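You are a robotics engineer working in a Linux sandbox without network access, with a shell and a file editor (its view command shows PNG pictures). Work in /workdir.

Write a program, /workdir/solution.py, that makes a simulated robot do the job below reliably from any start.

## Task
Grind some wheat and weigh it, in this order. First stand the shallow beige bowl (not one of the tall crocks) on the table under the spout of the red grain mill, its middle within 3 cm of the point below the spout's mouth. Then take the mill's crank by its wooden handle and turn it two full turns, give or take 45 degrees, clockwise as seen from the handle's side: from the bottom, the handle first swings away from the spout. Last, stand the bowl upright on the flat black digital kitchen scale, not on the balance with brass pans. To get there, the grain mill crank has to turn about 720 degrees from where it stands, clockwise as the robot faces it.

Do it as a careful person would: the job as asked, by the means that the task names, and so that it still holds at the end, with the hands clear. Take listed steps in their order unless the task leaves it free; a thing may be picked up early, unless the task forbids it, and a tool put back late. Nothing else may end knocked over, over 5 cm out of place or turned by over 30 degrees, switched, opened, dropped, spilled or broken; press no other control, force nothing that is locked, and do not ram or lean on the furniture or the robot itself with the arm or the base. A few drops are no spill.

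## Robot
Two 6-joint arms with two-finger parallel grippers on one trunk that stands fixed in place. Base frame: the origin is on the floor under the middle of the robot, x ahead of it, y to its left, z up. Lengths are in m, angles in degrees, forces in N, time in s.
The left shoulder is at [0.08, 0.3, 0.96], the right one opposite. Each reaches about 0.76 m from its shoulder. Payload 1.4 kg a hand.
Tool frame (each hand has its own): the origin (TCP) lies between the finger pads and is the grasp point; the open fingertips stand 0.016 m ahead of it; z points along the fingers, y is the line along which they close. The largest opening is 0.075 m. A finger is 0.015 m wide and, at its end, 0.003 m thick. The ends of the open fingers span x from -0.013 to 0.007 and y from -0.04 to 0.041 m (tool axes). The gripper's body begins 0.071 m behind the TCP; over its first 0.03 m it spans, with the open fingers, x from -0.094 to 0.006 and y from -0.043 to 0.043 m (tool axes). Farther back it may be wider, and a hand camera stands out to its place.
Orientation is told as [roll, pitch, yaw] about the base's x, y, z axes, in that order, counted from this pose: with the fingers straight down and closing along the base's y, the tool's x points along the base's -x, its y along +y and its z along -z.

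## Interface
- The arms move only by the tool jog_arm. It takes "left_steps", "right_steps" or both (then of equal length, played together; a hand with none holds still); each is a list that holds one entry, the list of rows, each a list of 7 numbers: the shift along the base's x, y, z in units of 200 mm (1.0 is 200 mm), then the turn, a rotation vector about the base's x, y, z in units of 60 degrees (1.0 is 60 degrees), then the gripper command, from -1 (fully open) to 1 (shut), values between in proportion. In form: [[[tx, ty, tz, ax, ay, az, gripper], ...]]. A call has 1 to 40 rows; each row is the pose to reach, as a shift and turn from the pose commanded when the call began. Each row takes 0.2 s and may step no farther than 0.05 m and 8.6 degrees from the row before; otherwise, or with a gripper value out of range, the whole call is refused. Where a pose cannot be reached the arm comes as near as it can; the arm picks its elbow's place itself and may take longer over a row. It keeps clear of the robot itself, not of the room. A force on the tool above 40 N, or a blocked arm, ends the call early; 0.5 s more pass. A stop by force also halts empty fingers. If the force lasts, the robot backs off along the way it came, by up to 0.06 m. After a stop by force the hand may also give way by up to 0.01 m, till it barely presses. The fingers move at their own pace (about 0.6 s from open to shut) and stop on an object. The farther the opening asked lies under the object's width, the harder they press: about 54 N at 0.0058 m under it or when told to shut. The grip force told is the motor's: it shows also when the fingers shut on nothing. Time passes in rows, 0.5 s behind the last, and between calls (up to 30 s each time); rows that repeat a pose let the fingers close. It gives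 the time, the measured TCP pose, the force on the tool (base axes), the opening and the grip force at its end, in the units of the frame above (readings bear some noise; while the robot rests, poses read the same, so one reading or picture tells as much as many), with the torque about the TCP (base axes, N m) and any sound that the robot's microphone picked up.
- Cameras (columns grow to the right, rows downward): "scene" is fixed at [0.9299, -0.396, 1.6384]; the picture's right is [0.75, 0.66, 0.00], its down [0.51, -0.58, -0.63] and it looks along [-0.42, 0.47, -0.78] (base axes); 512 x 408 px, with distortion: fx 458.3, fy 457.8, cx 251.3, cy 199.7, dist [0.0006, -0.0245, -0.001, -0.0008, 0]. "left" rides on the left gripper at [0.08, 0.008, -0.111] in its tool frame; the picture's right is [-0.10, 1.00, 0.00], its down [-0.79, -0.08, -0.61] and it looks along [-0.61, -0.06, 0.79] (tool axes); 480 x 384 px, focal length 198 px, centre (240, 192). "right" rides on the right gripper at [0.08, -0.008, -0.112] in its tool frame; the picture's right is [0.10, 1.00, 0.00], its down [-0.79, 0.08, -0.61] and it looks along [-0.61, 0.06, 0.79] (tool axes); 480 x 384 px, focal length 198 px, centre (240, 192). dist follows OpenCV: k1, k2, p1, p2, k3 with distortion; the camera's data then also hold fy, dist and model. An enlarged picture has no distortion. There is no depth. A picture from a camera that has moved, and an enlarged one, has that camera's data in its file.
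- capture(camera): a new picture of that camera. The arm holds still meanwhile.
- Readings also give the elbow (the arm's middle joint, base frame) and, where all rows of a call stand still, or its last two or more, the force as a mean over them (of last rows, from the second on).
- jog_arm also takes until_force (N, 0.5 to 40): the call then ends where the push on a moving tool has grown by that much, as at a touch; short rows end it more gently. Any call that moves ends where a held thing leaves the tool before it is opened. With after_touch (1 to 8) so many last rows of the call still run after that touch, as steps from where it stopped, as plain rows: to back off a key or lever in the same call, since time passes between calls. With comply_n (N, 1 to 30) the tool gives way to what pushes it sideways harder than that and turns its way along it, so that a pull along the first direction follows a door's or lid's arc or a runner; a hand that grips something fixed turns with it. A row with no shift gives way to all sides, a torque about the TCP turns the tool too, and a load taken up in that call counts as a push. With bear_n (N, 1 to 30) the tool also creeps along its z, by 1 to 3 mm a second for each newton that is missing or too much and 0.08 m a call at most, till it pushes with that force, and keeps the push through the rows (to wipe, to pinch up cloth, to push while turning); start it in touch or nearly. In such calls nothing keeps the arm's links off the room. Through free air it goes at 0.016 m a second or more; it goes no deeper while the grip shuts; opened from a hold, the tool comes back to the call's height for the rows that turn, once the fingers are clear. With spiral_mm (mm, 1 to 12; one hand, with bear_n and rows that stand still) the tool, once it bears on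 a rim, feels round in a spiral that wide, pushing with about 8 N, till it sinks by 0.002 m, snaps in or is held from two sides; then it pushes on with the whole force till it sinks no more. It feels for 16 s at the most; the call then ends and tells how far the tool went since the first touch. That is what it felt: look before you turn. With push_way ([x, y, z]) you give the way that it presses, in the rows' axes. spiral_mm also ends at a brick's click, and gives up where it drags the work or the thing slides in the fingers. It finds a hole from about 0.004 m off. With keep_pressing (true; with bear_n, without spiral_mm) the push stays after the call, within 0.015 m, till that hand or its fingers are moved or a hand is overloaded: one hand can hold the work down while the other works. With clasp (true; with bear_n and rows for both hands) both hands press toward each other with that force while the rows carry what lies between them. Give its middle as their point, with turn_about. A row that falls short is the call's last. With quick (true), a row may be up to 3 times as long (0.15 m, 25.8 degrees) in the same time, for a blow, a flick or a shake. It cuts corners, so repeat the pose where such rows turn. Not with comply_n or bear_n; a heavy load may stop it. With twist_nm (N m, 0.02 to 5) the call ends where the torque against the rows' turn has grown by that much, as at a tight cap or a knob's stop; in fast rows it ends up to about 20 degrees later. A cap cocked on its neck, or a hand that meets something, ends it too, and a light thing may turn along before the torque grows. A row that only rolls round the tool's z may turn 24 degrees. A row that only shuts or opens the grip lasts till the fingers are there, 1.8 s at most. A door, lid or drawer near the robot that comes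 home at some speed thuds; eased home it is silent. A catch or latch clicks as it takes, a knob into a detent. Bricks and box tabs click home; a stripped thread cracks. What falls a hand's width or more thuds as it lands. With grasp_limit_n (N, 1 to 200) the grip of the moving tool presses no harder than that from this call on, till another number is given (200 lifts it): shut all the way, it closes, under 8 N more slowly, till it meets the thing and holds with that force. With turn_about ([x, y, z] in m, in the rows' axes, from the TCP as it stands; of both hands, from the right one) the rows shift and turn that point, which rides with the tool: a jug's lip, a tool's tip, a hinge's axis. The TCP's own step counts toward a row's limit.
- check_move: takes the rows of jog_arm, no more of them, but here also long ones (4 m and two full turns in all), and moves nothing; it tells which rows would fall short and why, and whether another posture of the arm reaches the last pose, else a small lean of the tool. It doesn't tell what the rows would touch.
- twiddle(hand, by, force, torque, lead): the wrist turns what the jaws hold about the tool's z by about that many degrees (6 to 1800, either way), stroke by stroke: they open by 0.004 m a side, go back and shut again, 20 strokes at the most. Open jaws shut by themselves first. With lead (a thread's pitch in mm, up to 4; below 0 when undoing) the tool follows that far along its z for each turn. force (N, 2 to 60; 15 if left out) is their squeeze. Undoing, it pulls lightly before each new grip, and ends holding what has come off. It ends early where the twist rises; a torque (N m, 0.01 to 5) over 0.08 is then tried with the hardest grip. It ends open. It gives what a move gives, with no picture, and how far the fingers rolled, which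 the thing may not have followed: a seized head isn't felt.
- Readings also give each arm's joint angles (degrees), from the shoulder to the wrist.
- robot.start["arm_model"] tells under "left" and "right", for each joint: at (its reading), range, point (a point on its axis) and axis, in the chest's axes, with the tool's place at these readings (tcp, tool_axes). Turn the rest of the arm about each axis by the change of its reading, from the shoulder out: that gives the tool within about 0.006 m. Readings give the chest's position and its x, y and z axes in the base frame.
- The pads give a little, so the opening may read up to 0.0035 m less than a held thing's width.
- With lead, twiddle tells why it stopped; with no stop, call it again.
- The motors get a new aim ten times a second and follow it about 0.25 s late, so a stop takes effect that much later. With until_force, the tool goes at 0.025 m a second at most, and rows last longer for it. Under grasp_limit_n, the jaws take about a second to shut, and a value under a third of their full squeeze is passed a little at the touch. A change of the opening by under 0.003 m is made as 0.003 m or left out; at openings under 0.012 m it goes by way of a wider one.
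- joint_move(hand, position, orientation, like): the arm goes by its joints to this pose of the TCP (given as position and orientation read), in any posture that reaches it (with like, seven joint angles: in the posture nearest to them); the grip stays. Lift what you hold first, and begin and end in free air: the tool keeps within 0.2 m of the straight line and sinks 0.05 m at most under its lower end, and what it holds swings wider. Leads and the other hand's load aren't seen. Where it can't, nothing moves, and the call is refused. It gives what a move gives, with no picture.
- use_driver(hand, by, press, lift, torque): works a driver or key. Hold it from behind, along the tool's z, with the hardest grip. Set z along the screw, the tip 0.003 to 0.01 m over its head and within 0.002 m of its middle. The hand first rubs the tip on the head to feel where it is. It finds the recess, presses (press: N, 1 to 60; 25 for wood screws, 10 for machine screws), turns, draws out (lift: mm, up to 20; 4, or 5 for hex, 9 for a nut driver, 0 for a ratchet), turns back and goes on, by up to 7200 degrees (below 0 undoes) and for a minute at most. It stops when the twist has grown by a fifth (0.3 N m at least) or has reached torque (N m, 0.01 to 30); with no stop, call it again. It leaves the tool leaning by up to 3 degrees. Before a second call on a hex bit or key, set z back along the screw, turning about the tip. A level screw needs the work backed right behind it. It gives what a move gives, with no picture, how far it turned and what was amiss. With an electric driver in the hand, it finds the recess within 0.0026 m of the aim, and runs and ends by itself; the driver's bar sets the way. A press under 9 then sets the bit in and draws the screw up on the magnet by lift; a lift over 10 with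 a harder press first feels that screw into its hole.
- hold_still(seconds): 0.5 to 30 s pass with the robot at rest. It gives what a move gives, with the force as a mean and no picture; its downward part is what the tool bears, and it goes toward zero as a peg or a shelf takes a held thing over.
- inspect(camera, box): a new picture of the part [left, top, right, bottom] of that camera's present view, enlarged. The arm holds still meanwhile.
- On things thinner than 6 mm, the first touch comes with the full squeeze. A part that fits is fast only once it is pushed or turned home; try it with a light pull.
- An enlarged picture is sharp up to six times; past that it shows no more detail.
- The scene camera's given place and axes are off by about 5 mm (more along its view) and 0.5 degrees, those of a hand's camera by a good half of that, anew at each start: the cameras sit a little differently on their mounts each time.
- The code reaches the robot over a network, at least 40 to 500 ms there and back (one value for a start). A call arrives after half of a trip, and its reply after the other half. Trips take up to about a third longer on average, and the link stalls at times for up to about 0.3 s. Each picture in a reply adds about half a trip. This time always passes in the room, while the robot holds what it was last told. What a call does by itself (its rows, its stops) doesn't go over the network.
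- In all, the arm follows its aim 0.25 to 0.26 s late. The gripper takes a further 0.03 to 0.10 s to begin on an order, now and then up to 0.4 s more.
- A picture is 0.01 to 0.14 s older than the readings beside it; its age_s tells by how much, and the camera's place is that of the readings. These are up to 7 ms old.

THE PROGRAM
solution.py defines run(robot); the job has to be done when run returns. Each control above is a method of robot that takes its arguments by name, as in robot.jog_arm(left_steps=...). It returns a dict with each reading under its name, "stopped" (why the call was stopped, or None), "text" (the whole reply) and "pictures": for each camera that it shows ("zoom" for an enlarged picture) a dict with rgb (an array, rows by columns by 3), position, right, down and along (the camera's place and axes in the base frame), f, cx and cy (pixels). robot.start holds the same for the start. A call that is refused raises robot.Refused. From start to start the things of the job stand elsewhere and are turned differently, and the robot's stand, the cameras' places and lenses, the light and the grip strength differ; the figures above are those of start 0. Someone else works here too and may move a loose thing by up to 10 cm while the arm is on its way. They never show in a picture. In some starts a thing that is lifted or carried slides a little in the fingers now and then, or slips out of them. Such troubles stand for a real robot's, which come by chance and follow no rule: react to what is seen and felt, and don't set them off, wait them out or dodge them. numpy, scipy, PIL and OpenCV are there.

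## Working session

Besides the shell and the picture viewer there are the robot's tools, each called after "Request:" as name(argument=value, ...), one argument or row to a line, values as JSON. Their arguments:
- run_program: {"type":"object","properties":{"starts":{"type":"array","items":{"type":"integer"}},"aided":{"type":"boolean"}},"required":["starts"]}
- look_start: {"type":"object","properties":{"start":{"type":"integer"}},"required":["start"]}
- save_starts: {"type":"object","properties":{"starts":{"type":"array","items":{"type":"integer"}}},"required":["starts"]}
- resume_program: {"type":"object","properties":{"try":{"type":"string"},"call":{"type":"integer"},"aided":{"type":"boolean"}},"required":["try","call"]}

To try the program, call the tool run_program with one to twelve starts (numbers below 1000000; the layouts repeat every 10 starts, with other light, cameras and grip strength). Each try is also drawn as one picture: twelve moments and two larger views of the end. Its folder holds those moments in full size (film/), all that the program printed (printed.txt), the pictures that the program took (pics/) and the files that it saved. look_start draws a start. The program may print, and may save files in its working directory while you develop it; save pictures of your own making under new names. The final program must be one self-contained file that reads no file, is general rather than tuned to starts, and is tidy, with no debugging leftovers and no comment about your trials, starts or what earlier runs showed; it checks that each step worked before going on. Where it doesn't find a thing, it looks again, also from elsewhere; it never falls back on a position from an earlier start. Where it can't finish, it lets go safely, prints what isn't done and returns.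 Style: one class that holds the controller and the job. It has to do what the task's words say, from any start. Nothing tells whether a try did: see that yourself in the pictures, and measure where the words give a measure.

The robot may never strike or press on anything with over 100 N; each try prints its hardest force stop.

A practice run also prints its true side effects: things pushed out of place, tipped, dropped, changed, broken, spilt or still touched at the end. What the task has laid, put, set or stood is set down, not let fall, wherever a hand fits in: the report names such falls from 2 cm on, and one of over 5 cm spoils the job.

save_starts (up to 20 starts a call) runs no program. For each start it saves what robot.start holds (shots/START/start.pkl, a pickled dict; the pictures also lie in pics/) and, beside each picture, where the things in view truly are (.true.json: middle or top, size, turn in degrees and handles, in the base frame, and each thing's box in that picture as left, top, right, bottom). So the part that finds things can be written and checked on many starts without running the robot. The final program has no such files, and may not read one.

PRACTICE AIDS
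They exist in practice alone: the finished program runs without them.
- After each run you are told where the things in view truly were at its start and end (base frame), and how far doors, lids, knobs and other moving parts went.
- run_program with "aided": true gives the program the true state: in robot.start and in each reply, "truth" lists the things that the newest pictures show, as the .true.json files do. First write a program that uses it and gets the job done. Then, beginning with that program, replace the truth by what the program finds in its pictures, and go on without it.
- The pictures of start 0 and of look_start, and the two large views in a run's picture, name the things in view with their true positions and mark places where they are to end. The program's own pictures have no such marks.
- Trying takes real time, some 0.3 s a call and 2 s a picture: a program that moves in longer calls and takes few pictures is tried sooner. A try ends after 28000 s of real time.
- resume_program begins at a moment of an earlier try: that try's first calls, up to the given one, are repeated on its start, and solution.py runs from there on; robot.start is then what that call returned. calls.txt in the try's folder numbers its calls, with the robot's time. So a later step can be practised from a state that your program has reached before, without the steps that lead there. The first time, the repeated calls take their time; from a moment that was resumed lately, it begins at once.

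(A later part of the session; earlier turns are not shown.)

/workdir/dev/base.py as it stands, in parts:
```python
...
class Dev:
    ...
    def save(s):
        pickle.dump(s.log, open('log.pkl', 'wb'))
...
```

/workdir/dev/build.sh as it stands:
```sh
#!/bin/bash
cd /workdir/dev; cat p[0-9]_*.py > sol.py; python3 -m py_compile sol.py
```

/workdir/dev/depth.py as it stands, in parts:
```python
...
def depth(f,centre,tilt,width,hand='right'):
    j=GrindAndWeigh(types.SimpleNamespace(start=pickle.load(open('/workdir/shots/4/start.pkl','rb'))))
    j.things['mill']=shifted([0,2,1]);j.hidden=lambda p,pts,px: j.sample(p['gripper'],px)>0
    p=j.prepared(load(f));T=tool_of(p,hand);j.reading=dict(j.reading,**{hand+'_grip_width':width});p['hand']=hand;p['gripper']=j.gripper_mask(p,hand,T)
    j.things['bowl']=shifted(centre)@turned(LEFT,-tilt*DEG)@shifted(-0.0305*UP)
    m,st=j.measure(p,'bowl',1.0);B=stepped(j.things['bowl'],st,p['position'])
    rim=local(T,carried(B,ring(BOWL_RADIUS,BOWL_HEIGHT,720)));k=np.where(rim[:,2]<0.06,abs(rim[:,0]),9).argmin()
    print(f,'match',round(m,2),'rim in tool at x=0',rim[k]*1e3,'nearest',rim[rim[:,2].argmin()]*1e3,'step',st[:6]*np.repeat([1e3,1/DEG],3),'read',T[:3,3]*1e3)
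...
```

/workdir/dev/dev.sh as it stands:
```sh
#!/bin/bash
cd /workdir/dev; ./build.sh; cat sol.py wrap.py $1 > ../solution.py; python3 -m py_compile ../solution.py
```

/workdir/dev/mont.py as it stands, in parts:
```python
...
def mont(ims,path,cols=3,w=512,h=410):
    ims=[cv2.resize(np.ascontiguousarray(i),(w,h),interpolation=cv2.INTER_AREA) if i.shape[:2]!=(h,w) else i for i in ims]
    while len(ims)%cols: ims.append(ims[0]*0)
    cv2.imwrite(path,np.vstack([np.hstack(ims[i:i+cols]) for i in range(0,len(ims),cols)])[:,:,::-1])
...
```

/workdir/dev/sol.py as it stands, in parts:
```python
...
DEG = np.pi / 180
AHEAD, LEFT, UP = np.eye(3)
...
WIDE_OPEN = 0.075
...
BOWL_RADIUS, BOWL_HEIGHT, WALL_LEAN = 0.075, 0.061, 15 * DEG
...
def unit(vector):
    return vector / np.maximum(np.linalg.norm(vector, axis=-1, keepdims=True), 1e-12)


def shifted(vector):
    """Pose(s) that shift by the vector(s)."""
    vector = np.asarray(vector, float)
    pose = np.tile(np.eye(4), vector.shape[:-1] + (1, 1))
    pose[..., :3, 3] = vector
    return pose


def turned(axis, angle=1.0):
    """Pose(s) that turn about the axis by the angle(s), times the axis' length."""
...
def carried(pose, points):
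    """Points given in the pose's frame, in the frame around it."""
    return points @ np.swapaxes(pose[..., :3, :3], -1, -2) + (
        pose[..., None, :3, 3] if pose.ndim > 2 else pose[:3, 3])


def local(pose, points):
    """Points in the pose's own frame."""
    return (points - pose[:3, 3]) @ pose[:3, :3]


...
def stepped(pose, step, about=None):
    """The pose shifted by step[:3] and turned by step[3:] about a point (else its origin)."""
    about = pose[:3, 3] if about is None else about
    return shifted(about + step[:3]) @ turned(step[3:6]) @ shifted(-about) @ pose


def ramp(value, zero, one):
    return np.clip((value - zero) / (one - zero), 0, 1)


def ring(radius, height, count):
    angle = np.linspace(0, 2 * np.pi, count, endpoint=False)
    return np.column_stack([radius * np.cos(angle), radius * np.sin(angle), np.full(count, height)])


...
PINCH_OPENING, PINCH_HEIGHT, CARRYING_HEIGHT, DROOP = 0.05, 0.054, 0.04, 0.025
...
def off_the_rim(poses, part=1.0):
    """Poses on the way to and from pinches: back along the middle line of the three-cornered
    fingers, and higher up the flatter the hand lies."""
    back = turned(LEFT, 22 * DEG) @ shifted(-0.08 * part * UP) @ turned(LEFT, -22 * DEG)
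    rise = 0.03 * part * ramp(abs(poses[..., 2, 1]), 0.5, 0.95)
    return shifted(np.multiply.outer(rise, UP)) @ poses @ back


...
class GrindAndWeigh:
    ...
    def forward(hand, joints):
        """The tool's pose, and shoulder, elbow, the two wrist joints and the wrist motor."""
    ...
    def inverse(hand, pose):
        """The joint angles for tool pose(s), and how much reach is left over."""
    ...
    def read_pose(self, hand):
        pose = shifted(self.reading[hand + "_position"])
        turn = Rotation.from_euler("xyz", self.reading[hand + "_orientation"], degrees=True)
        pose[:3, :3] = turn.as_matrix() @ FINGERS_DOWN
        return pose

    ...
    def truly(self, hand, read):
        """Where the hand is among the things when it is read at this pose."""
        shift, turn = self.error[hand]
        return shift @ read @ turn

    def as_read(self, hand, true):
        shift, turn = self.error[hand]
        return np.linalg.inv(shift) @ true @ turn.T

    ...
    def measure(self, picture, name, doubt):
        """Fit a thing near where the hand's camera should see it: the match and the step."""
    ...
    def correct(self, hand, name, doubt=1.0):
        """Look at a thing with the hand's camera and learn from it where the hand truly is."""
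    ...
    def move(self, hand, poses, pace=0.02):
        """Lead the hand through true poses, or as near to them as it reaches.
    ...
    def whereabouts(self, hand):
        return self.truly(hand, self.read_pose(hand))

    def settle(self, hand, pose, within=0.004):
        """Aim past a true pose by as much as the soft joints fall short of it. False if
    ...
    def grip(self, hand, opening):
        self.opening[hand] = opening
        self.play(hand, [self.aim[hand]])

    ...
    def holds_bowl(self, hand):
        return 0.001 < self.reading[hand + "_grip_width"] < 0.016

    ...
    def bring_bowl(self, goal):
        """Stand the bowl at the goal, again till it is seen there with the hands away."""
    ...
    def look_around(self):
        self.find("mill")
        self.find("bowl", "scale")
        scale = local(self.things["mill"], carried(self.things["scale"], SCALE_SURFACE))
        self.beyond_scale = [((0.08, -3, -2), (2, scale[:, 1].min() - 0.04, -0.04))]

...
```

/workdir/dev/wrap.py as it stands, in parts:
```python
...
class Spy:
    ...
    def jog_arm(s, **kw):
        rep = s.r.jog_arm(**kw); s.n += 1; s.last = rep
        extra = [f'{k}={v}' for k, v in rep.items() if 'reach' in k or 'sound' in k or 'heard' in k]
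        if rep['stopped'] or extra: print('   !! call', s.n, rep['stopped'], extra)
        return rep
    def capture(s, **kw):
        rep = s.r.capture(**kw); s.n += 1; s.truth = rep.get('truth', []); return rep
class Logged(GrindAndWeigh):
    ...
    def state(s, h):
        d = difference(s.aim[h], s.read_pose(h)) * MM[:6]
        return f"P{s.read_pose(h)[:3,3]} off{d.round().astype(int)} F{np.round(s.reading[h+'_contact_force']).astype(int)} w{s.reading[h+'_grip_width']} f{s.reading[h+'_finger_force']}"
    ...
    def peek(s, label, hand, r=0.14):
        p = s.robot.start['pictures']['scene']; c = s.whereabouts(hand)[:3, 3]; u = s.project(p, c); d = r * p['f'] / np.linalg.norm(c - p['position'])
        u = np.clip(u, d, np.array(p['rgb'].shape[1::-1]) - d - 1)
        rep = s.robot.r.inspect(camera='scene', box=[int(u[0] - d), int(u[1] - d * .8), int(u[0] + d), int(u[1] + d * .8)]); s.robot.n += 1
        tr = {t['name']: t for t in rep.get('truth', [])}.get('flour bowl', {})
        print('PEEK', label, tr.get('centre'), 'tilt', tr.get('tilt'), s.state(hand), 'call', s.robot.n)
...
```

```bash
cd /workdir/dev; cat > x7.py <<'EOF'
DEEP, ROWS, RAISE, SINK = __VARIANT__
def rim_depth(s, hand, label):
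    rep = s.robot.r.capture(camera='scene'); tr = {t['name']: t for t in rep.get('truth', [])}.get('flour bowl')
    picture = s.picture(hand); keep = s.things['bowl']; T = s.whereabouts(hand)
    if tr is None: OUT.append(f'{label}: no truth'); return
    way = unit(np.cross(UP, T[:3, 2]))
    s.things['bowl'] = shifted(tr['centre']) @ turned(way, -tr['tilt'] * DEG) @ shifted(-0.0305 * UP)
    m, st = s.measure(picture, 'bowl', 1.0); B = stepped(s.things['bowl'], st, picture['position']); s.things['bowl'] = keep
    rim = local(T, carried(B, ring(BOWL_RADIUS, BOWL_HEIGHT, 720))); k = np.where(rim[:, 2] < 0.06, abs(rim[:, 0]), 9).argmin()
    OUT.append(f"{label}: m{m:.2f} depth {16 - rim[k, 2] * 1e3:.0f} y {rim[k, 1] * 1e3:.0f} bowl {tr['centre']} tilt {tr['tilt']} {s.state(hand)}")
OUT = []
class Done(Exception): pass
def pinch(s, hand, pose, tipping):
    OUT.append(f'tipping {tipping / DEG:.0f}')
    for part in (0.45, 0):
        target = off_the_rim(pose, part) @ shifted(DEEP * UP * (part == 0))
        joints, slack = s.inverse(hand, s.as_read(hand, target))
        near = s.truly(hand, s.forward(hand, joints)[0])
        if part == 0: OUT.append(f'slack {slack * 1e3:.0f}')
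        if slack < -0.02 - DEEP or not s.move(hand, [near], 0.01) or not s.settle(hand, near): OUT.append('failed approach'); raise Done
        if part > 0 and not s.correct(hand, 'bowl', doubt=0.25): OUT.append('failed look'); raise Done
    rim_depth(s, hand, 'before')
    ops = np.linspace(PINCH_OPENING, 0, ROWS + 1)[1:]
    zs = RAISE * ramp(ops, 0.028, 0.004) - SINK * ramp(ops, 0.05, 0.028)
    rows = [[0, 0, z / 0.2, 0, 0, 0, 1 - 2 * o / WIDE_OPEN] for z, o in zip(zs.tolist(), ops.tolist())]
    s.reading = s.robot.jog_arm(**{hand + '_steps': [rows]}); s.opening[hand] = 0
    if s.reading['stopped']:
        OUT.append(s.reading['stopped'][:100]); s.aim[hand], s.lead[hand] = s.read_pose(hand), np.zeros(6); s.grip(hand, 0)
    else:
        s.aim[hand] = shifted(zs[-1] * UP) @ s.aim[hand]; s.lead[hand][2] += zs[-1]
    rim_depth(s, hand, 'shut'); s.peek('shut', hand)
    return s.holds_bowl(hand)
Logged.pinch = pinch
_hover = Logged.hover
def hover(s, hand, poses):
    r = _hover(s, hand, poses); rim_depth(s, hand, f'carried {r}'); raise Done
Logged.hover = hover
def MAIN(job):
    try: job.look_around(); job.bring_bowl('mill')
    except Done: pass
    print(' | '.join(OUT))
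EOF
cat > var.sh <<'EOF'
#!/bin/bash
cd /workdir/dev; sed "s/__VARIANT__/$2/" $1 > xv.py; ./dev.sh xv.py
EOF
chmod +x var.sh; ./var.sh x7.py "0.008, 12, 0.0, 0.0"
```

```text
(no output)
```

Request:
run_program(
  starts=[124,104,24,64,129],
  aided=true,
)

```text
start 124: the program ran to its end; ended at 52 s after 18 calls; force stops 0; side effects: none; picture: runs/036_start124/film.png
truly, at the start (base frame, m): flour bowl middle [0.904, -0.306, 0.871], turned -161.0 degrees; grain mill catching spot top [0.704, -0.159, 0.84], turned -135.0 degrees; grain mill crank middle [0.66, 0.061, 0.952], turned to -0.0 degrees (shut 0.0, open 360.0); kitchen scale pan top [0.543, -0.337, 0.858], turned 45.0 degrees; kitchen scale middle [0.556, -0.349, 0.849], turned 45.0 degrees; kitchen scale tare button middle [0.655, -0.371, 0.859], slid to -0.0 (shut 0.0, open 0.002)
truly, at the end (base frame, m): flour bowl middle [0.892, -0.358, 0.871], turned -160.0 degrees; grain mill crank middle [0.66, 0.061, 0.952], turned to -0.0 degrees (shut 0.0, open 360.0); kitchen scale pan top [0.543, -0.337, 0.858], turned 45.0 degrees; kitchen scale tare button middle [0.655, -0.371, 0.859], slid to -0.0 (shut 0.0, open 0.002); kitchen scale middle [0.556, -0.349, 0.849], turned 45.0 degrees; utensil drawer middle [0.596, -0.375, 0.712], slid to 0.0 (shut 0.0, open 0.319); coffee crock middle [1.107, -0.392, 0.9], turned -135.0 degrees; flour crock middle [0.838, -0.646, 0.925], turned -135.0 degrees
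truly, parts that move: grain mill crank turns from 0 (shut) to 360 (open) degrees: -0 at the start, -0 to -0 on the way, -0 at the end; kitchen scale tare button slides from 0 (shut) to 2 (open) mm: -0 at the start, -0 to -0 on the way, -0 at the end; utensil drawer slides from 0 (shut) to 319 (open) mm: 0 at the start, 0 to 0 on the way, 0 at the end
> carry:1 correct False:1
tipping 63 | failed look

start 104: the program ran to its end; ended at 79 s after 38 calls; force stops 0; side effects: flour bowl is still touched; picture: runs/036_start104/film.png
truly, at the start (base frame, m): flour bowl middle [0.904, -0.306, 0.871], turned -161.0 degrees; grain mill catching spot top [0.704, -0.159, 0.84], turned -135.0 degrees; grain mill crank middle [0.66, 0.061, 0.952], turned to -0.0 degrees (shut 0.0, open 360.0); kitchen scale pan top [0.543, -0.337, 0.858], turned 45.0 degrees; kitchen scale middle [0.556, -0.349, 0.849], turned 45.0 degrees; kitchen scale tare button middle [0.655, -0.371, 0.859], slid to -0.0 (shut 0.0, open 0.002)
truly, at the end (base frame, m): flour bowl middle [0.654, -0.18, 0.884], turned -170.0 degrees; grain mill catching spot top [0.704, -0.159, 0.84], turned -135.0 degrees; grain mill crank middle [0.66, 0.061, 0.952], turned to -0.0 degrees (shut 0.0, open 360.0); kitchen scale pan top [0.543, -0.337, 0.858], turned 45.0 degrees; kitchen scale middle [0.556, -0.349, 0.849], turned 45.0 degrees; kitchen scale tare button middle [0.655, -0.371, 0.859], slid to -0.0 (shut 0.0, open 0.002); utensil drawer middle [0.596, -0.375, 0.712], slid to 0.0 (shut 0.0, open 0.319)
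truly, parts that move: grain mill crank turns from 0 (shut) to 360 (open) degrees: -0 at the start, -0 to -0 on the way, -0 at the end; kitchen scale tare button slides from 0 (shut) to 2 (open) mm: -0 at the start, -0 to -0 on the way, -0 at the end; utensil drawer slides from 0 (shut) to 319 (open) mm: 0 at the start, 0 to 0 on the way, 0 at the end
> carry:1
tipping 63 | slack 4 | before: m0.78 depth 28 y -14 bowl [0.909, -0.306, 0.871] tilt 0 P[ 0.835 -0.305  0.894] off[ 1  1  9  0 -1  0] F[-16   2   4] w0.0499 f0.1 | shut: m0.67 depth 19 y 3 bowl [0.909, -0.311, 0.891] tilt 48 P[ 0.83  -0.305  0.867] off[ -4   1 -18   1   4   0] F[0 0 0] w0.0047 f55.0 | carried True: m0.93 depth 11 y 0 bowl [0.655, -0.179, 0.886] tilt 9 P[ 0.586 -0.169  0.938] off[-13   0 -18  -1   5  -1] F[10  3  1] w0.0044 f55.1

start 24: the program ran to its end; ended at 80 s after 35 calls; force stops 0; side effects: none; picture: runs/036_start24/film.png
truly, at the start (base frame, m): flour bowl middle [0.904, -0.306, 0.871], turned -161.0 degrees; grain mill catching spot top [0.704, -0.159, 0.84], turned -135.0 degrees; grain mill crank middle [0.66, 0.061, 0.952], turned to -0.0 degrees (shut 0.0, open 360.0); kitchen scale pan top [0.543, -0.337, 0.858], turned 45.0 degrees; kitchen scale middle [0.556, -0.349, 0.849], turned 45.0 degrees; kitchen scale tare button middle [0.655, -0.371, 0.859], slid to -0.0 (shut 0.0, open 0.002)
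truly, at the end (base frame, m): flour bowl middle [0.929, -0.31, 0.871], turned -166.0 degrees; grain mill catching spot top [0.704, -0.159, 0.84], turned -135.0 degrees; grain mill crank middle [0.66, 0.061, 0.952], turned to -0.0 degrees (shut 0.0, open 360.0); kitchen scale pan top [0.543, -0.337, 0.858], turned 45.0 degrees; right balance tray middle [0.223, -0.796, 0.958], turned to 0.0 degrees (shut -12.0, open 12.0); balance beam middle [0.311, -0.707, 0.921], turned to -0.0 degrees (shut -9.0, open 9.0); half kilo weight middle [0.028, -0.792, 0.87], turned -135.0 degrees; left balance tray middle [0.399, -0.619, 0.958], turned to 0.0 degrees (shut -12.0, open 12.0); kitchen balance middle [0.311, -0.707, 0.92], turned -135.0 degrees; two hundred gram weight middle [-0.018, -0.838, 0.862], turned -135.0 degrees; two hundred gram weight middle [-0.057, -0.877, 0.862], turned -135.0 degrees
truly, parts that move: grain mill crank turns from 0 (shut) to 360 (open) degrees: -0 at the start, -0 to -0 on the way, -0 at the end; kitchen scale tare button slides from 0 (shut) to 2 (open) mm: -0 at the start, -0 to -0 on the way, -0 at the end; utensil drawer slides from 0 (shut) to 319 (open) mm: 0 at the start, 0 to 0 on the way, 0 at the end; left balance tray turns from -12 (shut) to 12 (open) degrees: 0 at the start, 0 to 0 on the way, 0 at the end; right balance tray turns from -12 (shut) to 12 (open) degrees: 0 at the start, 0 to 0 on the way, 0 at the end; balance beam turns from -9 (shut) to 9 (open) degrees: -0 at the start, -0 to -0 on the way, -0 at the end
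> carry:1

start 64: the program ran to its end; ended at 128 s after 47 calls; force stops 0; side effects: flour bowl is still touched; picture: runs/036_start64/film.png
truly, at the start (base frame, m): flour bowl middle [0.904, -0.306, 0.871], turned -161.0 degrees; grain mill catching spot top [0.704, -0.159, 0.84], turned -135.0 degrees; grain mill crank middle [0.66, 0.061, 0.952], turned to -0.0 degrees (shut 0.0, open 360.0); kitchen scale pan top [0.543, -0.337, 0.858], turned 45.0 degrees; kitchen scale middle [0.556, -0.349, 0.849], turned 45.0 degrees; kitchen scale tare button middle [0.655, -0.371, 0.859], slid to -0.0 (shut 0.0, open 0.002)
truly, at the end (base frame, m): flour bowl middle [0.689, -0.165, 0.907], turned -140.0 degrees; grain mill catching spot top [0.704, -0.159, 0.84], turned -135.0 degrees; grain mill crank middle [0.66, 0.061, 0.952], turned to -0.0 degrees (shut 0.0, open 360.0); kitchen scale pan top [0.543, -0.337, 0.858], turned 45.0 degrees; kitchen scale tare button middle [0.655, -0.371, 0.859], slid to -0.0 (shut 0.0, open 0.002); kitchen scale middle [0.556, -0.349, 0.849], turned 45.0 degrees; utensil drawer middle [0.596, -0.375, 0.712], slid to 0.0 (shut 0.0, open 0.319)
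truly, parts that move: grain mill crank turns from 0 (shut) to 360 (open) degrees: -0 at the start, -0 to -0 on the way, -0 at the end; kitchen scale tare button slides from 0 (shut) to 2 (open) mm: -0 at the start, -0 to -0 on the way, -0 at the end; utensil drawer slides from 0 (shut) to 319 (open) mm: 0 at the start, 0 to 0 on the way, 0 at the end; left balance tray turns from -12 (shut) to 12 (open) degrees: 0 at the start, 0 to 0 on the way, 0 at the end; balance beam turns from -9 (shut) to 9 (open) degrees: -0 at the start, -0 to -0 on the way, -0 at the end; coffee mill crank turns from 0 (shut) to 360 (open) degrees: 0 at the start, 0 to 0 on the way, 0 at the end; tool drawer slides from 0 (shut) to 319 (open) mm: 0 at the start, 0 to 0 on the way, 0 at the end
> carry:2 !!:1  NO:1
tipping 42 | slack 22 | before: m0.81 depth 40 y 10 bowl [0.858, -0.267, 0.871] tilt 0 P[ 0.804 -0.31   0.896] off[ 0  2  8  0 -1  0] F[-6  1  2] w0.0502 f0.2 | stopped in row 8 (right hand): the held thing left the tool; the commanded pose is now the measured  | shut: m0.29 depth -8 y 98 bowl [0.852, -0.268, 0.889] tilt 35 P[ 0.799 -0.312  0.879] off[ -5   0 -14  -1   3   0] F[ 2 -1  0] w0.004 f54.9 | carried True: m0.78 depth 38 y -2 bowl [0.689, -0.165, 0.907] tilt 4 P[ 0.656 -0.22   0.94 ] off[-15  -6 -27  -2   6   0] F[-1  0 -3] w0.004 f54.7

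start 129: the program ran to its end; ended at 57 s after 32 calls; force stops 0; side effects: flour bowl is still touched; picture: runs/036_start129/film.png
truly, at the start (base frame, m): flour bowl middle [0.823, -0.273, 0.871], turned -8.0 degrees; grain mill catching spot top [0.739, -0.124, 0.84], turned -135.0 degrees; grain mill crank middle [0.696, 0.096, 0.952], turned to -0.0 degrees (shut 0.0, open 360.0); kitchen scale pan top [0.489, -0.305, 0.858], turned 45.0 degrees; kitchen scale middle [0.502, -0.318, 0.849], turned 45.0 degrees; kitchen scale tare button middle [0.602, -0.34, 0.859], slid to -0.0 (shut 0.0, open 0.002); utensil drawer middle [0.631, -0.339, 0.712], slid to 0.0 (shut 0.0, open 0.319); left balance tray middle [0.435, -0.583, 0.958], turned to 0.0 degrees (shut -12.0, open 12.0); kitchen balance middle [0.346, -0.672, 0.92], turned -135.0 degrees
truly, at the end (base frame, m): flour bowl middle [0.724, -0.125, 0.906], turned 24.0 degrees; grain mill catching spot top [0.739, -0.124, 0.84], turned -135.0 degrees; grain mill crank middle [0.696, 0.096, 0.952], turned to -0.0 degrees (shut 0.0, open 360.0); kitchen scale pan top [0.489, -0.305, 0.858], turned 45.0 degrees; kitchen scale tare button middle [0.602, -0.34, 0.859], slid to -0.0 (shut 0.0, open 0.002); kitchen scale middle [0.502, -0.318, 0.849], turned 45.0 degrees; utensil drawer middle [0.631, -0.339, 0.712], slid to 0.0 (shut 0.0, open 0.319); coffee crock middle [1.054, -0.361, 0.9], turned -135.0 degrees; flour crock middle [0.785, -0.615, 0.925], turned -135.0 degrees
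truly, parts that move: grain mill crank turns from 0 (shut) to 360 (open) degrees: -0 at the start, -0 to -0 on the way, -0 at the end; kitchen scale tare button slides from 0 (shut) to 2 (open) mm: -0 at the start, -0 to -0 on the way, -0 at the end; utensil drawer slides from 0 (shut) to 319 (open) mm: 0 at the start, 0 to 0 on the way, 0 at the end; left balance tray turns from -12 (shut) to 12 (open) degrees: 0 at the start, 0 to 0 on the way, 0 at the end
> carry:1
tipping 28 | slack 36 | before: m0.69 depth 43 y 12 bowl [0.823, -0.273, 0.871] tilt 0 P[ 0.766 -0.314  0.89 ] off[-1  2  6  0 -1  0] F[-12   0   0] w0.05 f0.1 | shut: m0.29 depth -20 y 121 bowl [0.816, -0.268, 0.885] tilt 24 P[ 0.764 -0.315  0.883] off[-3  1  0  0  1  0] F[0 0 1] w0.0044 f57.6 | carried True: m0.56 depth -24 y 138 bowl [0.724, -0.125, 0.906] tilt 3 P[ 0.7   -0.183  0.936] off[-13  -5 -27  -2   5   0] F[-13  -4  -4] w0.0044 f58.3
```

```bash
cd /workdir/runs; cat 036_start24/log.txt | cut -c1-420; echo; tail -22 036_start104/log.txt | cut -c1-200; ls 036_start24/pics 036_start104/pics
```

```text
[pic 0 call 1 scene] bowl [0.904, -0.306, 0.871] tilt 0 crank -0.0
locate mill any [0.685 0.031 1.04 ] tilt 0 match 0.92
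[pic 1 call 2 scene] bowl [0.904, -0.306, 0.871] tilt 0 crank -0.0
locate bowl any [ 0.902 -0.306  0.84 ] tilt 0 match 0.96
locate scale any [ 0.56  -0.353  0.84 ] tilt 0 match 0.98
> bring_bowl mill
  [pic 2 call 3 scene] bowl [0.904, -0.306, 0.871] tilt 0 crank -0.0
  locate bowl near [ 0.902 -0.306  0.84 ] tilt 0 match 0.96
  locate scale near [ 0.556 -0.349  0.84 ] tilt 0 match 0.97
  plan_carry left ease -1.00 tip [63. 63. 63. 42.] style 11 places 170..190 (call 3, t 0.0)
  plan_carry right ease 0.02 tip [63. 49. 35. 21.] style 10 places 190..230 (call 3, t 0.0)
  stopover [ 0.666 -0.174  0.84 ] (call 3, t 0.0)
  plan_carry left ease -1.00 tip [63. 63. 63. 42.] style 4 places 120..95 (call 3, t 0.0)
  plan_carry right ease 0.03 tip [63. 49. 28. 14.] style 2 places 175..170 (call 3, t 0.0)
  > carry_bowl right
      park left None P[0.081 0.529 1.098] off[1 0 0 0 0 0] F[2 1 2] w0.0749 f0.1 (call 7, t 27.8)
      grip right None P[ 0.29  -0.164  1.005] off[0 0 0 0 0 0] F[ 0  0 -1] w0.0502 f0.1 (call 8, t 29.1)
    go right True P[ 0.755 -0.302  0.935] off[-3  0  3  0  1  0] F[-10   1   2] w0.0502 f0.1 (call 11, t 41.4)
    [pic 3 call 12 scene] bowl [0.904, -0.306, 0.871] tilt 0 crank -0.0
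    locate bowl near [ 0.902 -0.306  0.84 ] tilt 0 match 0.98
      [pic 4 call 13 right] bowl [0.904, -0.306, 0.871] tilt 0 crank -0.0
      measure bowl 0.89 [ -6.7 -10.1  -2.3   4.9  -1.1  -1.3   0. ]
    correct True shift [ 3.3  9.7 -9.7] turn [-2.7 -0.2 -4.4] crank 0.0 (call 13, t 41.4)
      move right True P[ 0.753 -0.32   0.945] off[ 0  1 -1  0  0  0] F[4 0 0] w0.0502 f0.0 M[-1 -8  3  4 -1 -1] (call 14, t 42.9)
      move right True P[ 0.754 -0.314  0.944] off[-2 -2  1  0  0  0] F[-6  0  1] w0.0502 f0.1 M[ 0 -3  1  1 -1  0] (call 15, t 43.6)
    settle True miss [-0.4 -2.6  1.4  0.9 -0.5 -0.3] (call 15, t 43.6)
    move right True P[ 0.797 -0.316  0.923] off[-2 -2  9  0 -1  0] F[-11   0   2] w0.0502 f0.1 M[-1 -2  7  1 -1  0] (call 16, t 45.4)
      move right True P[ 0.798 -0.313  0.918] off[-1 -2  9  0 -1  0] F[-1 -1 -1] w0.0502 f0.1 M[1 0 1 0 0 0] (call 17, t 46.1)
    settle True miss [ 0.5 -0.   1.2  0.  -0.1  0.2] (call 17, t 46.1)
      [pic 5 call 18 right] bowl [0.904, -0.306, 0.871] tilt 0 crank -0.0
      measure bowl 0.89 [ 1.   3.2 -0.1  0.1 -0.1  0.3  0. ]
    correct True shift [  2.8   6.1 -10.1] turn [-2.9  0.1 -4.4] crank 0.0 (call 18, t 46.1)
    move right True P[ 0.838 -0.308  0.913] off[ 2 -2 26  0 -3  0] F[1 0 2] w0.0498 f0.1 M[ 2 -1 18  0 -2  0] (call 19, t 48.1)
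      move right True P[ 0.835 -0.309  0.883] off[ 2 -1 11  0 -1  0] F[-3  0  2] w0.0502 f0.0 M[ -1  -1 -11   0   1   0] (call 20, t 49.0)
      move right True P[ 0.835 -0.31   0.89 ] off[-1 -3 -3  0  0  0] F[-5  0  2] w0.0502 f0.1 M[-2 -2 -5  0  1  0] (call 21, t 50.1)
      move right True P[ 0.834 -0.308  0.886] off[-1 -4  1  0  0  0] F[ 9 -1 -3] w0.0498 f0.1 M[-2  0 -9  0  1  0] (call 22, t 50.8)
    settle True miss [-2.2  0.3 -8.7 -0.   0.7  0. ] (call 22, t 50.8)
    [pic 6 call 23 right] bowl [0.91, -0.305, 0.871] tilt 0 crank -0.0
    measure bowl 0.75 [ 8.4  5.4 10.1 -4.2  2.  -0.3  0. ]
    [pic 7 call 25 right] bowl [0.929, -0.31, 0.871] tilt 0 crank -0.0
    measure bowl 0.83 [ 1.2 -1.5 -1.  -0.1 -0.4 -0.1  0. ]
PEEK shut [0.929, -0.31, 0.871] tilt 0 P[ 0.836 -0.306  0.898] off[ 0 -2 12  0 -1  0] F[-7 -1  2] w0.0 f42.2 call 26
    grip right None P[ 0.835 -0.306  0.891] off[-1 -2  6  0  0  0] F[1 0 0] w0.0502 f0.1 (call 27, t 57.2)
    move right True P[ 0.759 -0.302  0.93 ] off[ 0  0 -9  0  1  0] F[ 9  0 -3] w0.0502 f0.0 M[ 2  2 -8  0  1  0] (call 28, t 59.7)
  park right None P[ 0.08  -0.532  1.1  ] off[ 0 -3  2  0  0  0] F[ 1 -2  3] w0.0502 f0.1 (call 32, t 80.0)
  [pic 8 call 33 scene] bowl [0.929, -0.31, 0.871] tilt 0 crank -0.0
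  locate bowl near [ 0.928 -0.31   0.84 ] tilt 0 match 0.95
  locate scale near [ 0.556 -0.349  0.84 ] tilt 0 match 0.97
  plan_carry left ease -1.00 tip [63. 63. 63. 42.] style 4 places 120..100 (call 33, t 80.0)
  plan_carry right ease -0.05 tip [63. 56. 35. 28.] style 3 places 165..165 (call 33, t 80.0)
  stopover [ 0.694 -0.202  0.84 ] (call 33, t 80.0)
  plan_carry left ease -1.00 tip [63. 63. 63. 42.] style 12 places 175..195 (call 33, t 80.0)
  plan_carry right ease -0.03 tip [63. 56. 35. 21.] style 2 places 170..165 (call 33, t 80.0)
Traceback (most recent call last):
  File "solution.py", line 1311, in run
    try: MAIN(job)
         ~~~~^^^^^
  File "solution.py", line 1356, in MAIN
    try: job.look_around(); job.bring_bowl('mill')
                            ~~~~~~~~~~~~~~^^^^^^^^
  File "solution.py", line 1293, in g
    try: r = f(s, *a, **k)
             ~^^^^^^^^^^^^
  File "solution.py", line 1107, in bring_bowl
    raise RuntimeError("the bowl is out of reach")
RuntimeError: the bowl is out of reach


    [pic 6 call 21 right] bowl [0.909, -0.306, 0.871] tilt 0 crank -0.0
    measure bowl 0.78 [ 8.3 -2.7 -0.4  0.3 -0.3 -0.7  0. ]
    [pic 7 call 23 right] bowl [0.909, -0.311, 0.891] tilt 48 crank -0.0
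    measure bowl 0.67 [-5.3 -5.1 -4.4 -4.2 -3.  -6.   0. ]
PEEK shut [0.909, -0.311, 0.891] tilt 48 P[ 0.83  -0.305  0.867] off[ -4   1 -18   1   4   0] F[0 0 0] w0.0047 f55.0 call 24
      move right True P[ 0.82  -0.305  0.87 ] off[ -7   4 -54   1   7   0] F[19 -1 -8] w0.0044 f55.3 M[ -6   2 -23   1   7   0] (call 25, t 60.9)
        move right True P[ 0.825 -0.307  0.882] off[ -7   3 -47   1   8   0] F[-19   0   2] w0.0044 f55.5 M[ -2   0 -11   1   4   0] (call 26, t 61.8)
        move right True P[ 0.828 -0.306  0.897] off[ -5   2 -54   2   9   0] F[ 5 -1 -3] w0.0044 f55.0 M[2 2 4 0 0 0] (call 27, t 63.1)
        move right True P[ 0.829 -0.309  0.901] off[ -3   3 -47   2   8   0] F[11  0 -4] w0.0044 f54.7 M[ 3 -2  8  0 -1  0] (call 28, t 64.1)
      settle True miss [ 2.6 -1.8  7.8  0.2 -1.1  0. ] (call 28, t 64.1)
      move right True P[ 0.697 -0.257  0.902] off[-16  -2 -53   1   9  -1] F[ 7  0 -4] w0.0044 f54.9 M[-11  -4   0  -1   0  -1] (call 29, t 69.3)
        move right True P[ 0.707 -0.255  0.911] off[-16  -3 -35   0   7  -1] F[-12   0  -3] w0.0044 f55.3 M[-1 -2 10  0 -1  0] (call 30, t 70.3)
        move right True P[ 0.707 -0.253  0.903] off[-17  -3 -36   0   7  -1] F[-4  0 -2] w0.0044 f55.3 M[-1  0  1  0  0  0] (call 31, t 71.2)
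      settle True miss [-0.9 -0.2  0.9 -0.  -0.3  0.1] (call 31, t 71.2)
      move right True P[ 0.588 -0.169  0.96 ] off[-13  -2 -16   0   4   0] F[-14  -3  -7] w0.0044 f54.3 M[ 2  1 22 -1 -3  1] (call 32, t 76.7)
        move right True P[ 0.587 -0.17   0.944] off[-12  -1 -14  -1   4   0] F[7 2 0] w0.0044 f55.3 M[ 1  0  5  0 -1  0] (call 33, t 77.7)
        move right True P[ 0.586 -0.169  0.938] off[-13   0 -18  -1   5  -1] F[10  3  1] w0.0044 f55.1 M[0 0 0 0 0 0] (call 34, t 78.6)
      settle True miss [ 0.4  0.4 -0.2  0.  -0.1 -0. ] (call 34, t 78.6)
    hover right True P[ 0.586 -0.169  0.938] off[-13   0 -18  -1   5  -1] F[10  3  1] w0.0044 f55.1 (call 34, t 78.6)
    [pic 8 call 35 right] bowl [0.654, -0.18, 0.884] tilt 9 crank -0.0
    measure bowl 0.93 [44.9  3.8 15.8 -0.6 13.4 -0.5  0. ]
tipping 63 | slack 4 | before: m0.78 depth 28 y -14 bowl [0.909, -0.306, 0.871] tilt 0 P[ 0.835 -0.305  0.894] off[ 1  1  9  0 -1  0] F[-16   2   4] w0.0499 f0.1 | shut: m0.67 depth 19 y 3 bowl [0.909
036_start104/pics:
000_left.json
000_left.png
000_right.json
000_right.png
000_scene.json
000_scene.png
001_scene.json
001_scene.png
002_scene.json
002_scene.png
003_scene.json
003_scene.png
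017_scene.json
017_scene.png
018_right.json
018_right.png
025_right.json
025_right.png
027_scene.json
027_scene.png
028_right.json
028_right.png
030_scene.json
030_scene.png
031_right.json
031_right.png
032_zoom.json
032_zoom.png
046_scene.json
046_scene.png
047_right.json
047_right.png

036_start24/pics:
000_left.json
000_left.png
000_right.json
000_right.png
000_scene.json
000_scene.png
001_scene.json
001_scene.png
002_scene.json
002_scene.png
003_scene.json
003_scene.png
017_scene.json
017_scene.png
018_right.json
018_right.png
023_right.json
023_right.png
029_scene.json
029_scene.png
030_right.json
030_right.png
032_scene.json
032_scene.png
033_right.json
033_right.png
034_zoom.json
034_zoom.png
044_scene.json
044_scene.png
```

```bash
cd /workdir/dev; export OMP_NUM_THREADS=1; python - <<'EOF'
from depth import *
depth('../runs/036_start24/pics/030_right.png',[.91,-.305,.871],0,.05)
depth('../runs/036_start104/pics/028_right.png',[.909,-.306,.871],0,.05)
depth('../runs/036_start104/pics/031_right.png',[.909,-.311,.891],48,.0047)
from PIL import Image
ims=[Image.open(f'../runs/{f}.png').convert('RGB').resize((480,384)) for f in ['036_start24/pics/030_right','036_start24/pics/034_zoom','036_start104/pics/028_right','036_start104/pics/031_right','036_start104/pics/032_zoom','036_start104/pics/047_right']]
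M=Image.new('RGB',(1440,768))
for i,im in enumerate(ims): M.paste(im,(i%3*480,i//3*384))
M.save('../pics/mont.png')
EOF
```

```text
../runs/036_start24/pics/030_right.png match 0.77 rim in tool at x=0 [  0.2 -25.6   1.4] nearest [ 26.3 -28.9  -3.3] step [ 4.3 -3.3  9.6  0.7  1.  -0.7] read [ 834.3 -307.4  886.5]
../runs/036_start104/pics/028_right.png match 0.78 rim in tool at x=0 [ -0.2 -14.  -12.2] nearest [ 29.1 -15.5 -18. ] step [ -9.4 -11.8  -6.7   5.6  -1.9  -0.2] read [ 834.5 -304.6  893.4]
../runs/036_start104/pics/031_right.png match 0.92 rim in tool at x=0 [0.  0.2 2.6] nearest [ 55.7 -15.8  -9.6] step [ -6.  -11.4   4.7   1.1  -1.7  -0.1] read [ 830.1 -304.8  867.8]
```

View /workdir/pics/mont.png

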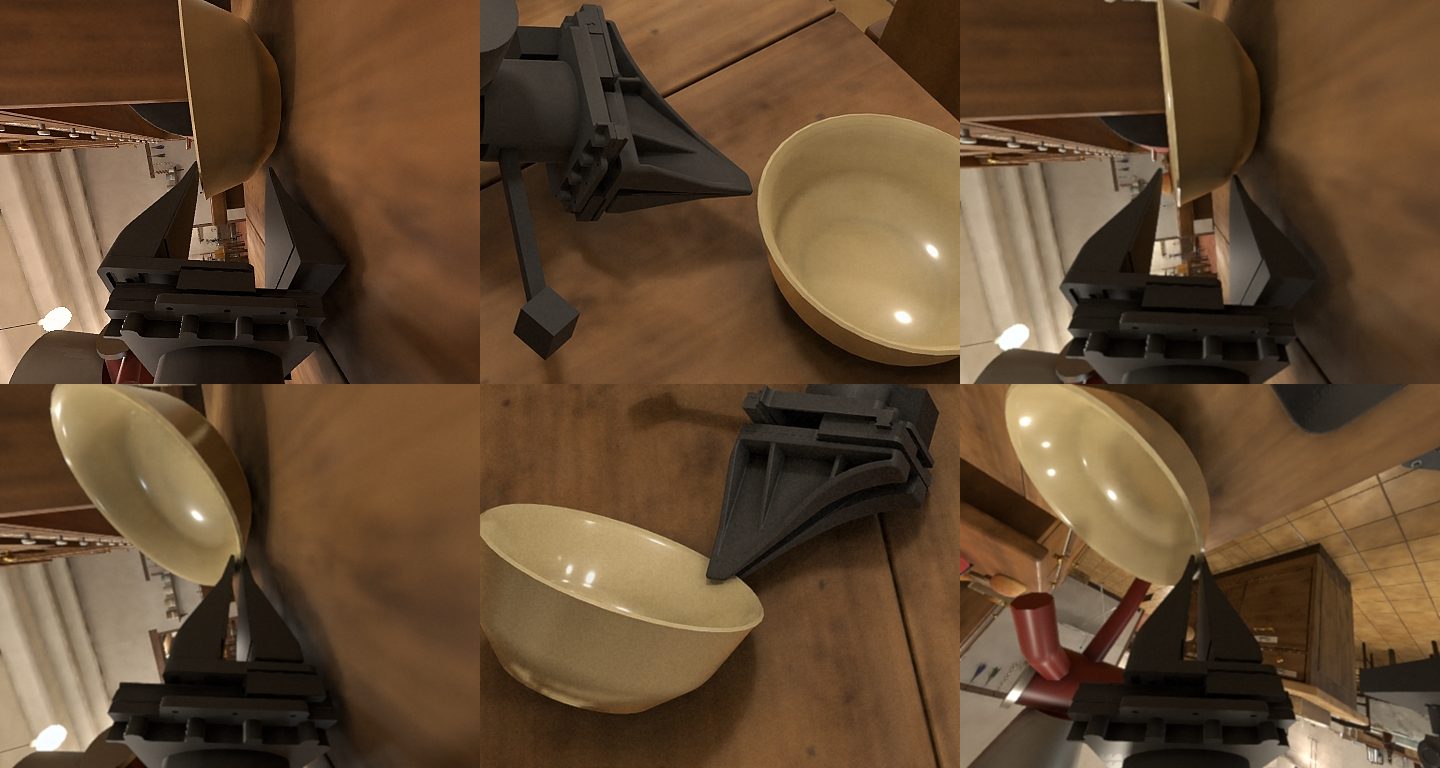

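```bash
cd /workdir/dev; cat x5.py; ls ../runs | grep -E "^02[2-4]"; for r in ../runs/024_start*; do echo $r; cat $r/printed.txt | cut -c1-200 | head -14; done; cat ../runs/036_start24/calls.txt | sed -n 1,30p | tr '\n' ';'
```

```text
RESULT = []
def flat_trial(j, home, depth, up, press, lean):
    bowl = j.things['bowl']
    mask = np.isclose(TIPPINGS, 63 * DEG) & (STYLES % 7 == lean)
    eases = np.array([np.where(mask, j.pinch_ease(h, bowl, np.inf), -1) for h in SIDES])
    slack = np.array([j.inverse(h, bowl @ PINCHES)[1] for h in SIDES])
    side, k = np.unravel_index((np.where(eases > 0.03, np.minimum(eases, 0.12) + slack, -1)).argmax(), eases.shape); hand = list(SIDES)[side]
    if eases[side, k] <= 0.03 or slack[side, k] < 0.022: return None
    frame = (bowl @ turned(UP, RIM_PLACES[k]) @ turned(LEFT, WALL_LEAN + TIPPINGS[k]))[:3, :3]
    outward, deeper = frame[:, 0], -frame[:, 2]
    pose = shifted(depth * 1e-3 * deeper - up * 1e-3 * outward) @ bowl @ PINCHES[k]
    if not j.face_bowl(hand, off_the_rim(pose)):
        j.park(hand); return None
    near = off_the_rim(pose, 0.45)
    j.move(hand, [near], pace=0.01); j.settle(hand, near); j.correct(hand, 'bowl', doubt=0.25)
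    j.move(hand, [pose], pace=0.01); j.settle(hand, pose)
    miss = difference(pose, j.whereabouts(hand))[:3]
    t0 = truth(j, hand); stops = 0
    if press:
        for w in (0.038, 0.026, 0.014):
            j.opening[hand] = w
            stops += not j.play(hand, [shifted(press * 1e-3 / 3 * outward) @ j.aim[hand]])
    j.opening[hand] = 0; stops += not j.play(hand, [j.aim[hand]])
    t1 = truth(j, hand); w = j.reading[hand + '_grip_width']; kept = False
    if j.holds_bowl(hand):
        way = j.bowl_way(home); e, pinches = j.plan_carry(hand, way, TIPPINGS[k], held=k)
        j.deliver(hand, way, pinches, None); kept = j.holds_bowl(hand)
    j.grip(hand, PINCH_OPENING); j.move(hand, [off_the_rim(j.whereabouts(hand))], pace=0.01)
    RESULT.append(f"d{depth} u{up} p{press} l{lean} {hand[0]} miss {miss@deeper*1e3:.0f},{-miss@outward*1e3:.0f} pushed {np.linalg.norm(t0[0]-j.t00)*1e3:.0f} -> w{w*1e3:.1f} tilt {t1[1]} moved {(t1[0]-t0[0])[:2]@unit(deeper[:2])*1e3:.0f} {'KEPT' if kept else 'lost'}" + ' STOP' * stops)
    print('RESULT', RESULT[-1]); return hand
def truth(j, hand):
    p = j.robot.start['pictures']['scene']; u = j.project(p, j.things['bowl'][:3, 3] + 0.03 * UP); d = 70
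    u = np.clip(u, d, np.array(p['rgb'].shape[1::-1]) - d - 1)
    rep = j.robot.r.inspect(camera='scene', box=[int(u[0] - d), int(u[1] - d * .8), int(u[0] + d), int(u[1] + d * .8)]); j.robot.n += 1
    t = {t['name']: t for t in rep.get('truth', [])}.get('flour bowl', {'centre': [0, 0, 0], 'tilt': -1})
    return np.array(t['centre']), t['tilt']
def MAIN(j):
    j.look_around(); home = j.things['bowl'][:3, 3].copy()
    shoulder = np.array([0.06, 0.3 * np.sign(home[1]), home[2]]); home = shoulder + unit(home - shoulder) * 0.715
    trials = [(d, u, p, 2 if (n + m) % 2 else 4) for n, d in enumerate((-4, 2, 12)) for m, (u, p) in enumerate(((0, 0), (0, 18), (8, 0), (8, 21)))]
    try:
        for trial in trials:
            for attempt in range(3):
                j.find('bowl'); j.t00 = truth(j, None)[0]
                if flat_trial(j, home, *trial): break
                e, carry = j.best_carry(home); j.carry_bowl(*carry, None)
    finally:
        print(' | '.join(RESULT))
022_start104
023_start104
024_start12
../runs/024_start12
> carry:21 correct False:1 !!:2  NO:2 go left False:16 hover right False:2
d-4 u0 p0 l4 r miss -1,4 pushed 0 -> w5.1 tilt 50 moved -3 KEPT | d-4 u0 p18 l2 r miss -1,0 pushed 0 -> w0.0 tilt 0 moved 34 lost STOP | d-4 u8 p0 l4 r miss -1,2 pushed 0 -> w4.3 tilt 35 moved 7 lost 
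1 0.1 s capture;2 1.1 s capture;3 1.6 s capture;4 13.7 s jog_arm;5 19.1 s jog_arm;6 24.4 s jog_arm;7 27.8 s jog_arm;8 29.1 s jog_arm;9 34.5 s jog_arm;10 39.9 s jog_arm;11 41.4 s jog_arm;12 41.5 s capture;13 41.6 s capture;14 42.9 s jog_arm;15 43.6 s jog_arm;16 45.4 s jog_arm;17 46.1 s jog_arm;18 46.2 s capture;19 48.1 s jog_arm;20 49.0 s jog_arm;21 50.1 s jog_arm;22 50.8 s jog_arm;23 50.9 s capture;24 50.9 s capture;25 55.5 s jog_arm;26 55.5 s capture;27 55.6 s capture;28 56.0 s inspect;29 57.2 s jog_arm;30 59.7 s jog_arm;
```

```bash
cd /workdir/dev; cat probe.py | head -30; cat > x8.py <<'EOF'
def run(robot):
    np.set_printoptions(suppress=True, linewidth=200, precision=3)
    z0 = 0
    for opening, dz in __VARIANT__:
        d = (dz - z0) * 1e-3; z0 = dz; n = max(1, int(abs(d) / 0.012 + 0.99))
        rows = [[0, 0, d * k / n / 0.2, 0, -d * k / n / 0.35 / (60 * DEG), 0, 1 - 2 * opening / 75] for k in range(1, n + 1)]
        r = robot.jog_arm(right_steps=[rows])
        tr = {t['name']: t for t in robot.capture(camera='right').get('truth', [])}.get('flour bowl', {})
        print(opening, dz, r['stopped'] and r['stopped'][:70], r['right_position'], r['right_orientation'], r['right_grip_width'], r['right_contact_force'], tr.get('centre'), tr.get('tilt'))
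EOF
cat > prb.sh <<'EOF'
#!/bin/bash
cd /workdir/dev; ./build.sh; sed "s/__VARIANT__/$2/" $1 > xv.py; cat sol.py xv.py > ../solution.py
EOF
chmod +x prb.sh; ./prb.sh x8.py "[(50,0),(50,-20),(42,-35),(34,-45),(26,-45),(18,-40),(12,-25),(0,0),(0,40)]"
cat > m8.py <<'EOF'
import sys,glob
from PIL import Image
fs=sorted(glob.glob(f'/workdir/runs/{sys.argv[1]}/pics/*right.png'))[-12:]
M=Image.new('RGB',(330*4,300*((len(fs)+3)//4)))
for i,f in enumerate(fs): M.paste(Image.open(f).convert('RGB').crop((40,0,370,300)),(i%4*330,i//4*300))
M.save('/workdir/pics/mont.png'); print(fs)
EOF
```

```text
import numpy as np
def run(robot):
    s=robot.start
    print({k:v for k,v in s.items() if k.startswith('right') or k in('t','stopped') or 'sound' in k or 'reach' in k})
    print(s.get('text','')[:600])
    r=robot.inspect(camera='scene',box=[300,120,460,250]);print([t for t in r.get('truth',[]) if t['name']=='flour bowl'])
    r=robot.capture(camera='right')
```

Request:
resume_program(
  try="036_start24",
  call=22,
  aided=true,
)

```text
start 24: the program ran to its end; ended at 61 s after 18 calls; force stops 0; side effects: flour bowl tipped; flour bowl is still touched; picture: runs/037_start24/film.png
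truly, at the start (base frame, m): flour bowl middle [0.904, -0.306, 0.871], turned -161.0 degrees; grain mill catching spot top [0.704, -0.159, 0.84], turned -135.0 degrees; grain mill crank middle [0.66, 0.061, 0.952], turned to -0.0 degrees (shut 0.0, open 360.0); kitchen scale pan top [0.543, -0.337, 0.858], turned 45.0 degrees; kitchen scale middle [0.556, -0.349, 0.849], turned 45.0 degrees; kitchen scale tare button middle [0.655, -0.371, 0.859], slid to -0.0 (shut 0.0, open 0.002)
truly, at the end (base frame, m): flour bowl middle [0.898, -0.309, 0.908], turned -157.0 degrees; grain mill catching spot top [0.704, -0.159, 0.84], turned -135.0 degrees; grain mill crank middle [0.66, 0.061, 0.952], turned to -0.0 degrees (shut 0.0, open 360.0); kitchen scale pan top [0.543, -0.337, 0.858], turned 45.0 degrees; kitchen scale tare button middle [0.655, -0.371, 0.859], slid to -0.0 (shut 0.0, open 0.002); kitchen scale middle [0.556, -0.349, 0.849], turned 45.0 degrees; utensil drawer middle [0.596, -0.375, 0.712], slid to 0.0 (shut 0.0, open 0.319); coffee crock middle [1.107, -0.392, 0.9], turned -135.0 degrees; flour crock middle [0.838, -0.646, 0.925], turned -135.0 degrees
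truly, parts that move: grain mill crank turns from 0 (shut) to 360 (open) degrees: -0 at the start, -0 to -0 on the way, -0 at the end; kitchen scale tare button slides from 0 (shut) to 2 (open) mm: -0 at the start, -0 to -0 on the way, -0 at the end; utensil drawer slides from 0 (shut) to 319 (open) mm: 0 at the start, 0 to 0 on the way, 0 at the end
50 0 None [0.8346, -0.3077, 0.8854] [-81.2, -9.6, 108.8] 0.0498 [7.1, 0.0, -1.9] [0.91, -0.305, 0.871] 0
50 -20 None [0.8345, -0.307, 0.88] [-79.6, -10.1, 108.7] 0.0498 [-2.9, 0.0, 2.9] [0.91, -0.305, 0.871] 0
42 -35 None [0.8357, -0.3068, 0.8856] [-80.5, -9.8, 108.8] 0.0419 [-0.1, -1.2, 1.7] [0.91, -0.305, 0.871] 0
34 -45 None [0.8364, -0.3066, 0.8915] [-81.5, -9.0, 108.9] 0.034 [-3.1, 0.5, 3.4] [0.91, -0.305, 0.871] 0
26 -45 None [0.836, -0.3066, 0.89] [-81.3, -9.3, 108.9] 0.0267 [-2.0, -0.6, 2.1] [0.912, -0.306, 0.874] 5
18 -40 None [0.8353, -0.3059, 0.8874] [-81.6, -9.3, 109.1] 0.0178 [7.4, -0.9, -0.1] [0.917, -0.307, 0.881] 17
12 -25 None [0.833, -0.3058, 0.8845] [-81.2, -9.6, 109.0] 0.0122 [10.7, -0.2, -1.3] [0.918, -0.307, 0.885] 25
0 0 None [0.8274, -0.3058, 0.8676] [-78.9, -11.2, 108.3] 0.0036 [13.0, -1.3, -3.4] [0.902, -0.31, 0.899] 55
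0 40 None [0.8251, -0.3055, 0.8762] [-81.3, -11.3, 108.8] 0.0036 [18.5, -0.7, -8.5] [0.898, -0.309, 0.908] 57
```

```bash
cd /workdir/dev; python m8.py 037_start24; export OMP_NUM_THREADS=1; python - <<'EOF'
from depth import *
fs=sorted(glob.glob('../runs/037_start24/pics/*right.png'))[-9:]
for f,c,t,w in zip(fs,[[.91,-.305,.871]]*4+[[0.912, -0.306, 0.874],[0.917, -0.307, 0.881],[0.918, -0.307, 0.885],[0.902, -0.31, 0.899],[0.898, -0.309, 0.908]],[0,0,0,0,5,17,25,55,57],[.05,.05,.042,.034,.026,.018,.012,.004,.004]): depth(f,c,t,w)
EOF
```

```text
['/workdir/runs/037_start24/pics/032_right.png', '/workdir/runs/037_start24/pics/034_right.png', '/workdir/runs/037_start24/pics/036_right.png', '/workdir/runs/037_start24/pics/038_right.png', '/workdir/runs/037_start24/pics/041_right.png', '/workdir/runs/037_start24/pics/043_right.png', '/workdir/runs/037_start24/pics/045_right.png', '/workdir/runs/037_start24/pics/047_right.png', '/workdir/runs/037_start24/pics/050_right.png']
../runs/037_start24/pics/032_right.png match 0.77 rim in tool at x=0 [  0.2 -25.6   1.5] nearest [ 26.2 -29.   -3.1] step [ 4.5 -2.9  9.7  0.6  1.2 -0.6] read [ 834.3 -307.   886.2]
../runs/037_start24/pics/034_right.png match 0.78 rim in tool at x=0 [  0.1 -27.    3.9] nearest [ 27.4 -30.9  -1.3] step [ 6.8 -1.9  5.4  0.1  2.  -0.9] read [ 834.1 -306.5  879. ]
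../runs/037_start24/pics/036_right.png match 0.84 rim in tool at x=0 [  0.1 -24.1   3.4] nearest [ 27.4 -27.7  -1.9] step [ 7.6 -3.8  8.5  0.5  1.4 -0.4] read [ 835.1 -306.5  886.3]
../runs/037_start24/pics/038_right.png match 0.84 rim in tool at x=0 [  0.1 -20.4  -5. ] nearest [ 30.  -21.7 -11. ] step [-1.4 -7.5 -3.6  5.2 -1.1 -0.7] read [ 835.6 -306.2  889.4]
../runs/037_start24/pics/041_right.png match 0.89 rim in tool at x=0 [  0.2 -16.7  -3. ] nearest [ 31.9 -18.1  -9.9] step [-0.5 -7.8 -3.6  5.7 -0.8 -0.8] read [ 835.5 -306.3  890.6]
../runs/037_start24/pics/043_right.png match 0.81 rim in tool at x=0 [  0.3 -10.9   0.6] nearest [ 34.4 -13.3  -6.8] step [ 2.1 -8.7 -3.3  5.9 -1.   0.6] read [ 835.  -305.5  888.4]
../runs/037_start24/pics/045_right.png match 0.87 rim in tool at x=0 [-0.2 -8.2  4.7] nearest [ 37.6 -11.6  -3.5] step [  3.7 -10.8  -3.6   5.9  -1.5   1.5] read [ 832.6 -305.4  885.2]
../runs/037_start24/pics/047_right.png match 0.89 rim in tool at x=0 [-0.  -2.9  8.2] nearest [ 62.8 -23.6  -5.5] step [  4.9 -13.8   3.1   3.3  -1.7   2.3] read [ 827.1 -305.6  868.1]
../runs/037_start24/pics/050_right.png match 0.98 rim in tool at x=0 [  -0.1 -138.8   59.3] nearest [ 61.1 -24.3  -8.6] step [  1.8 -13.8   8.2   3.6  -0.6   2. ] read [ 824.5 -305.   877.2]
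```

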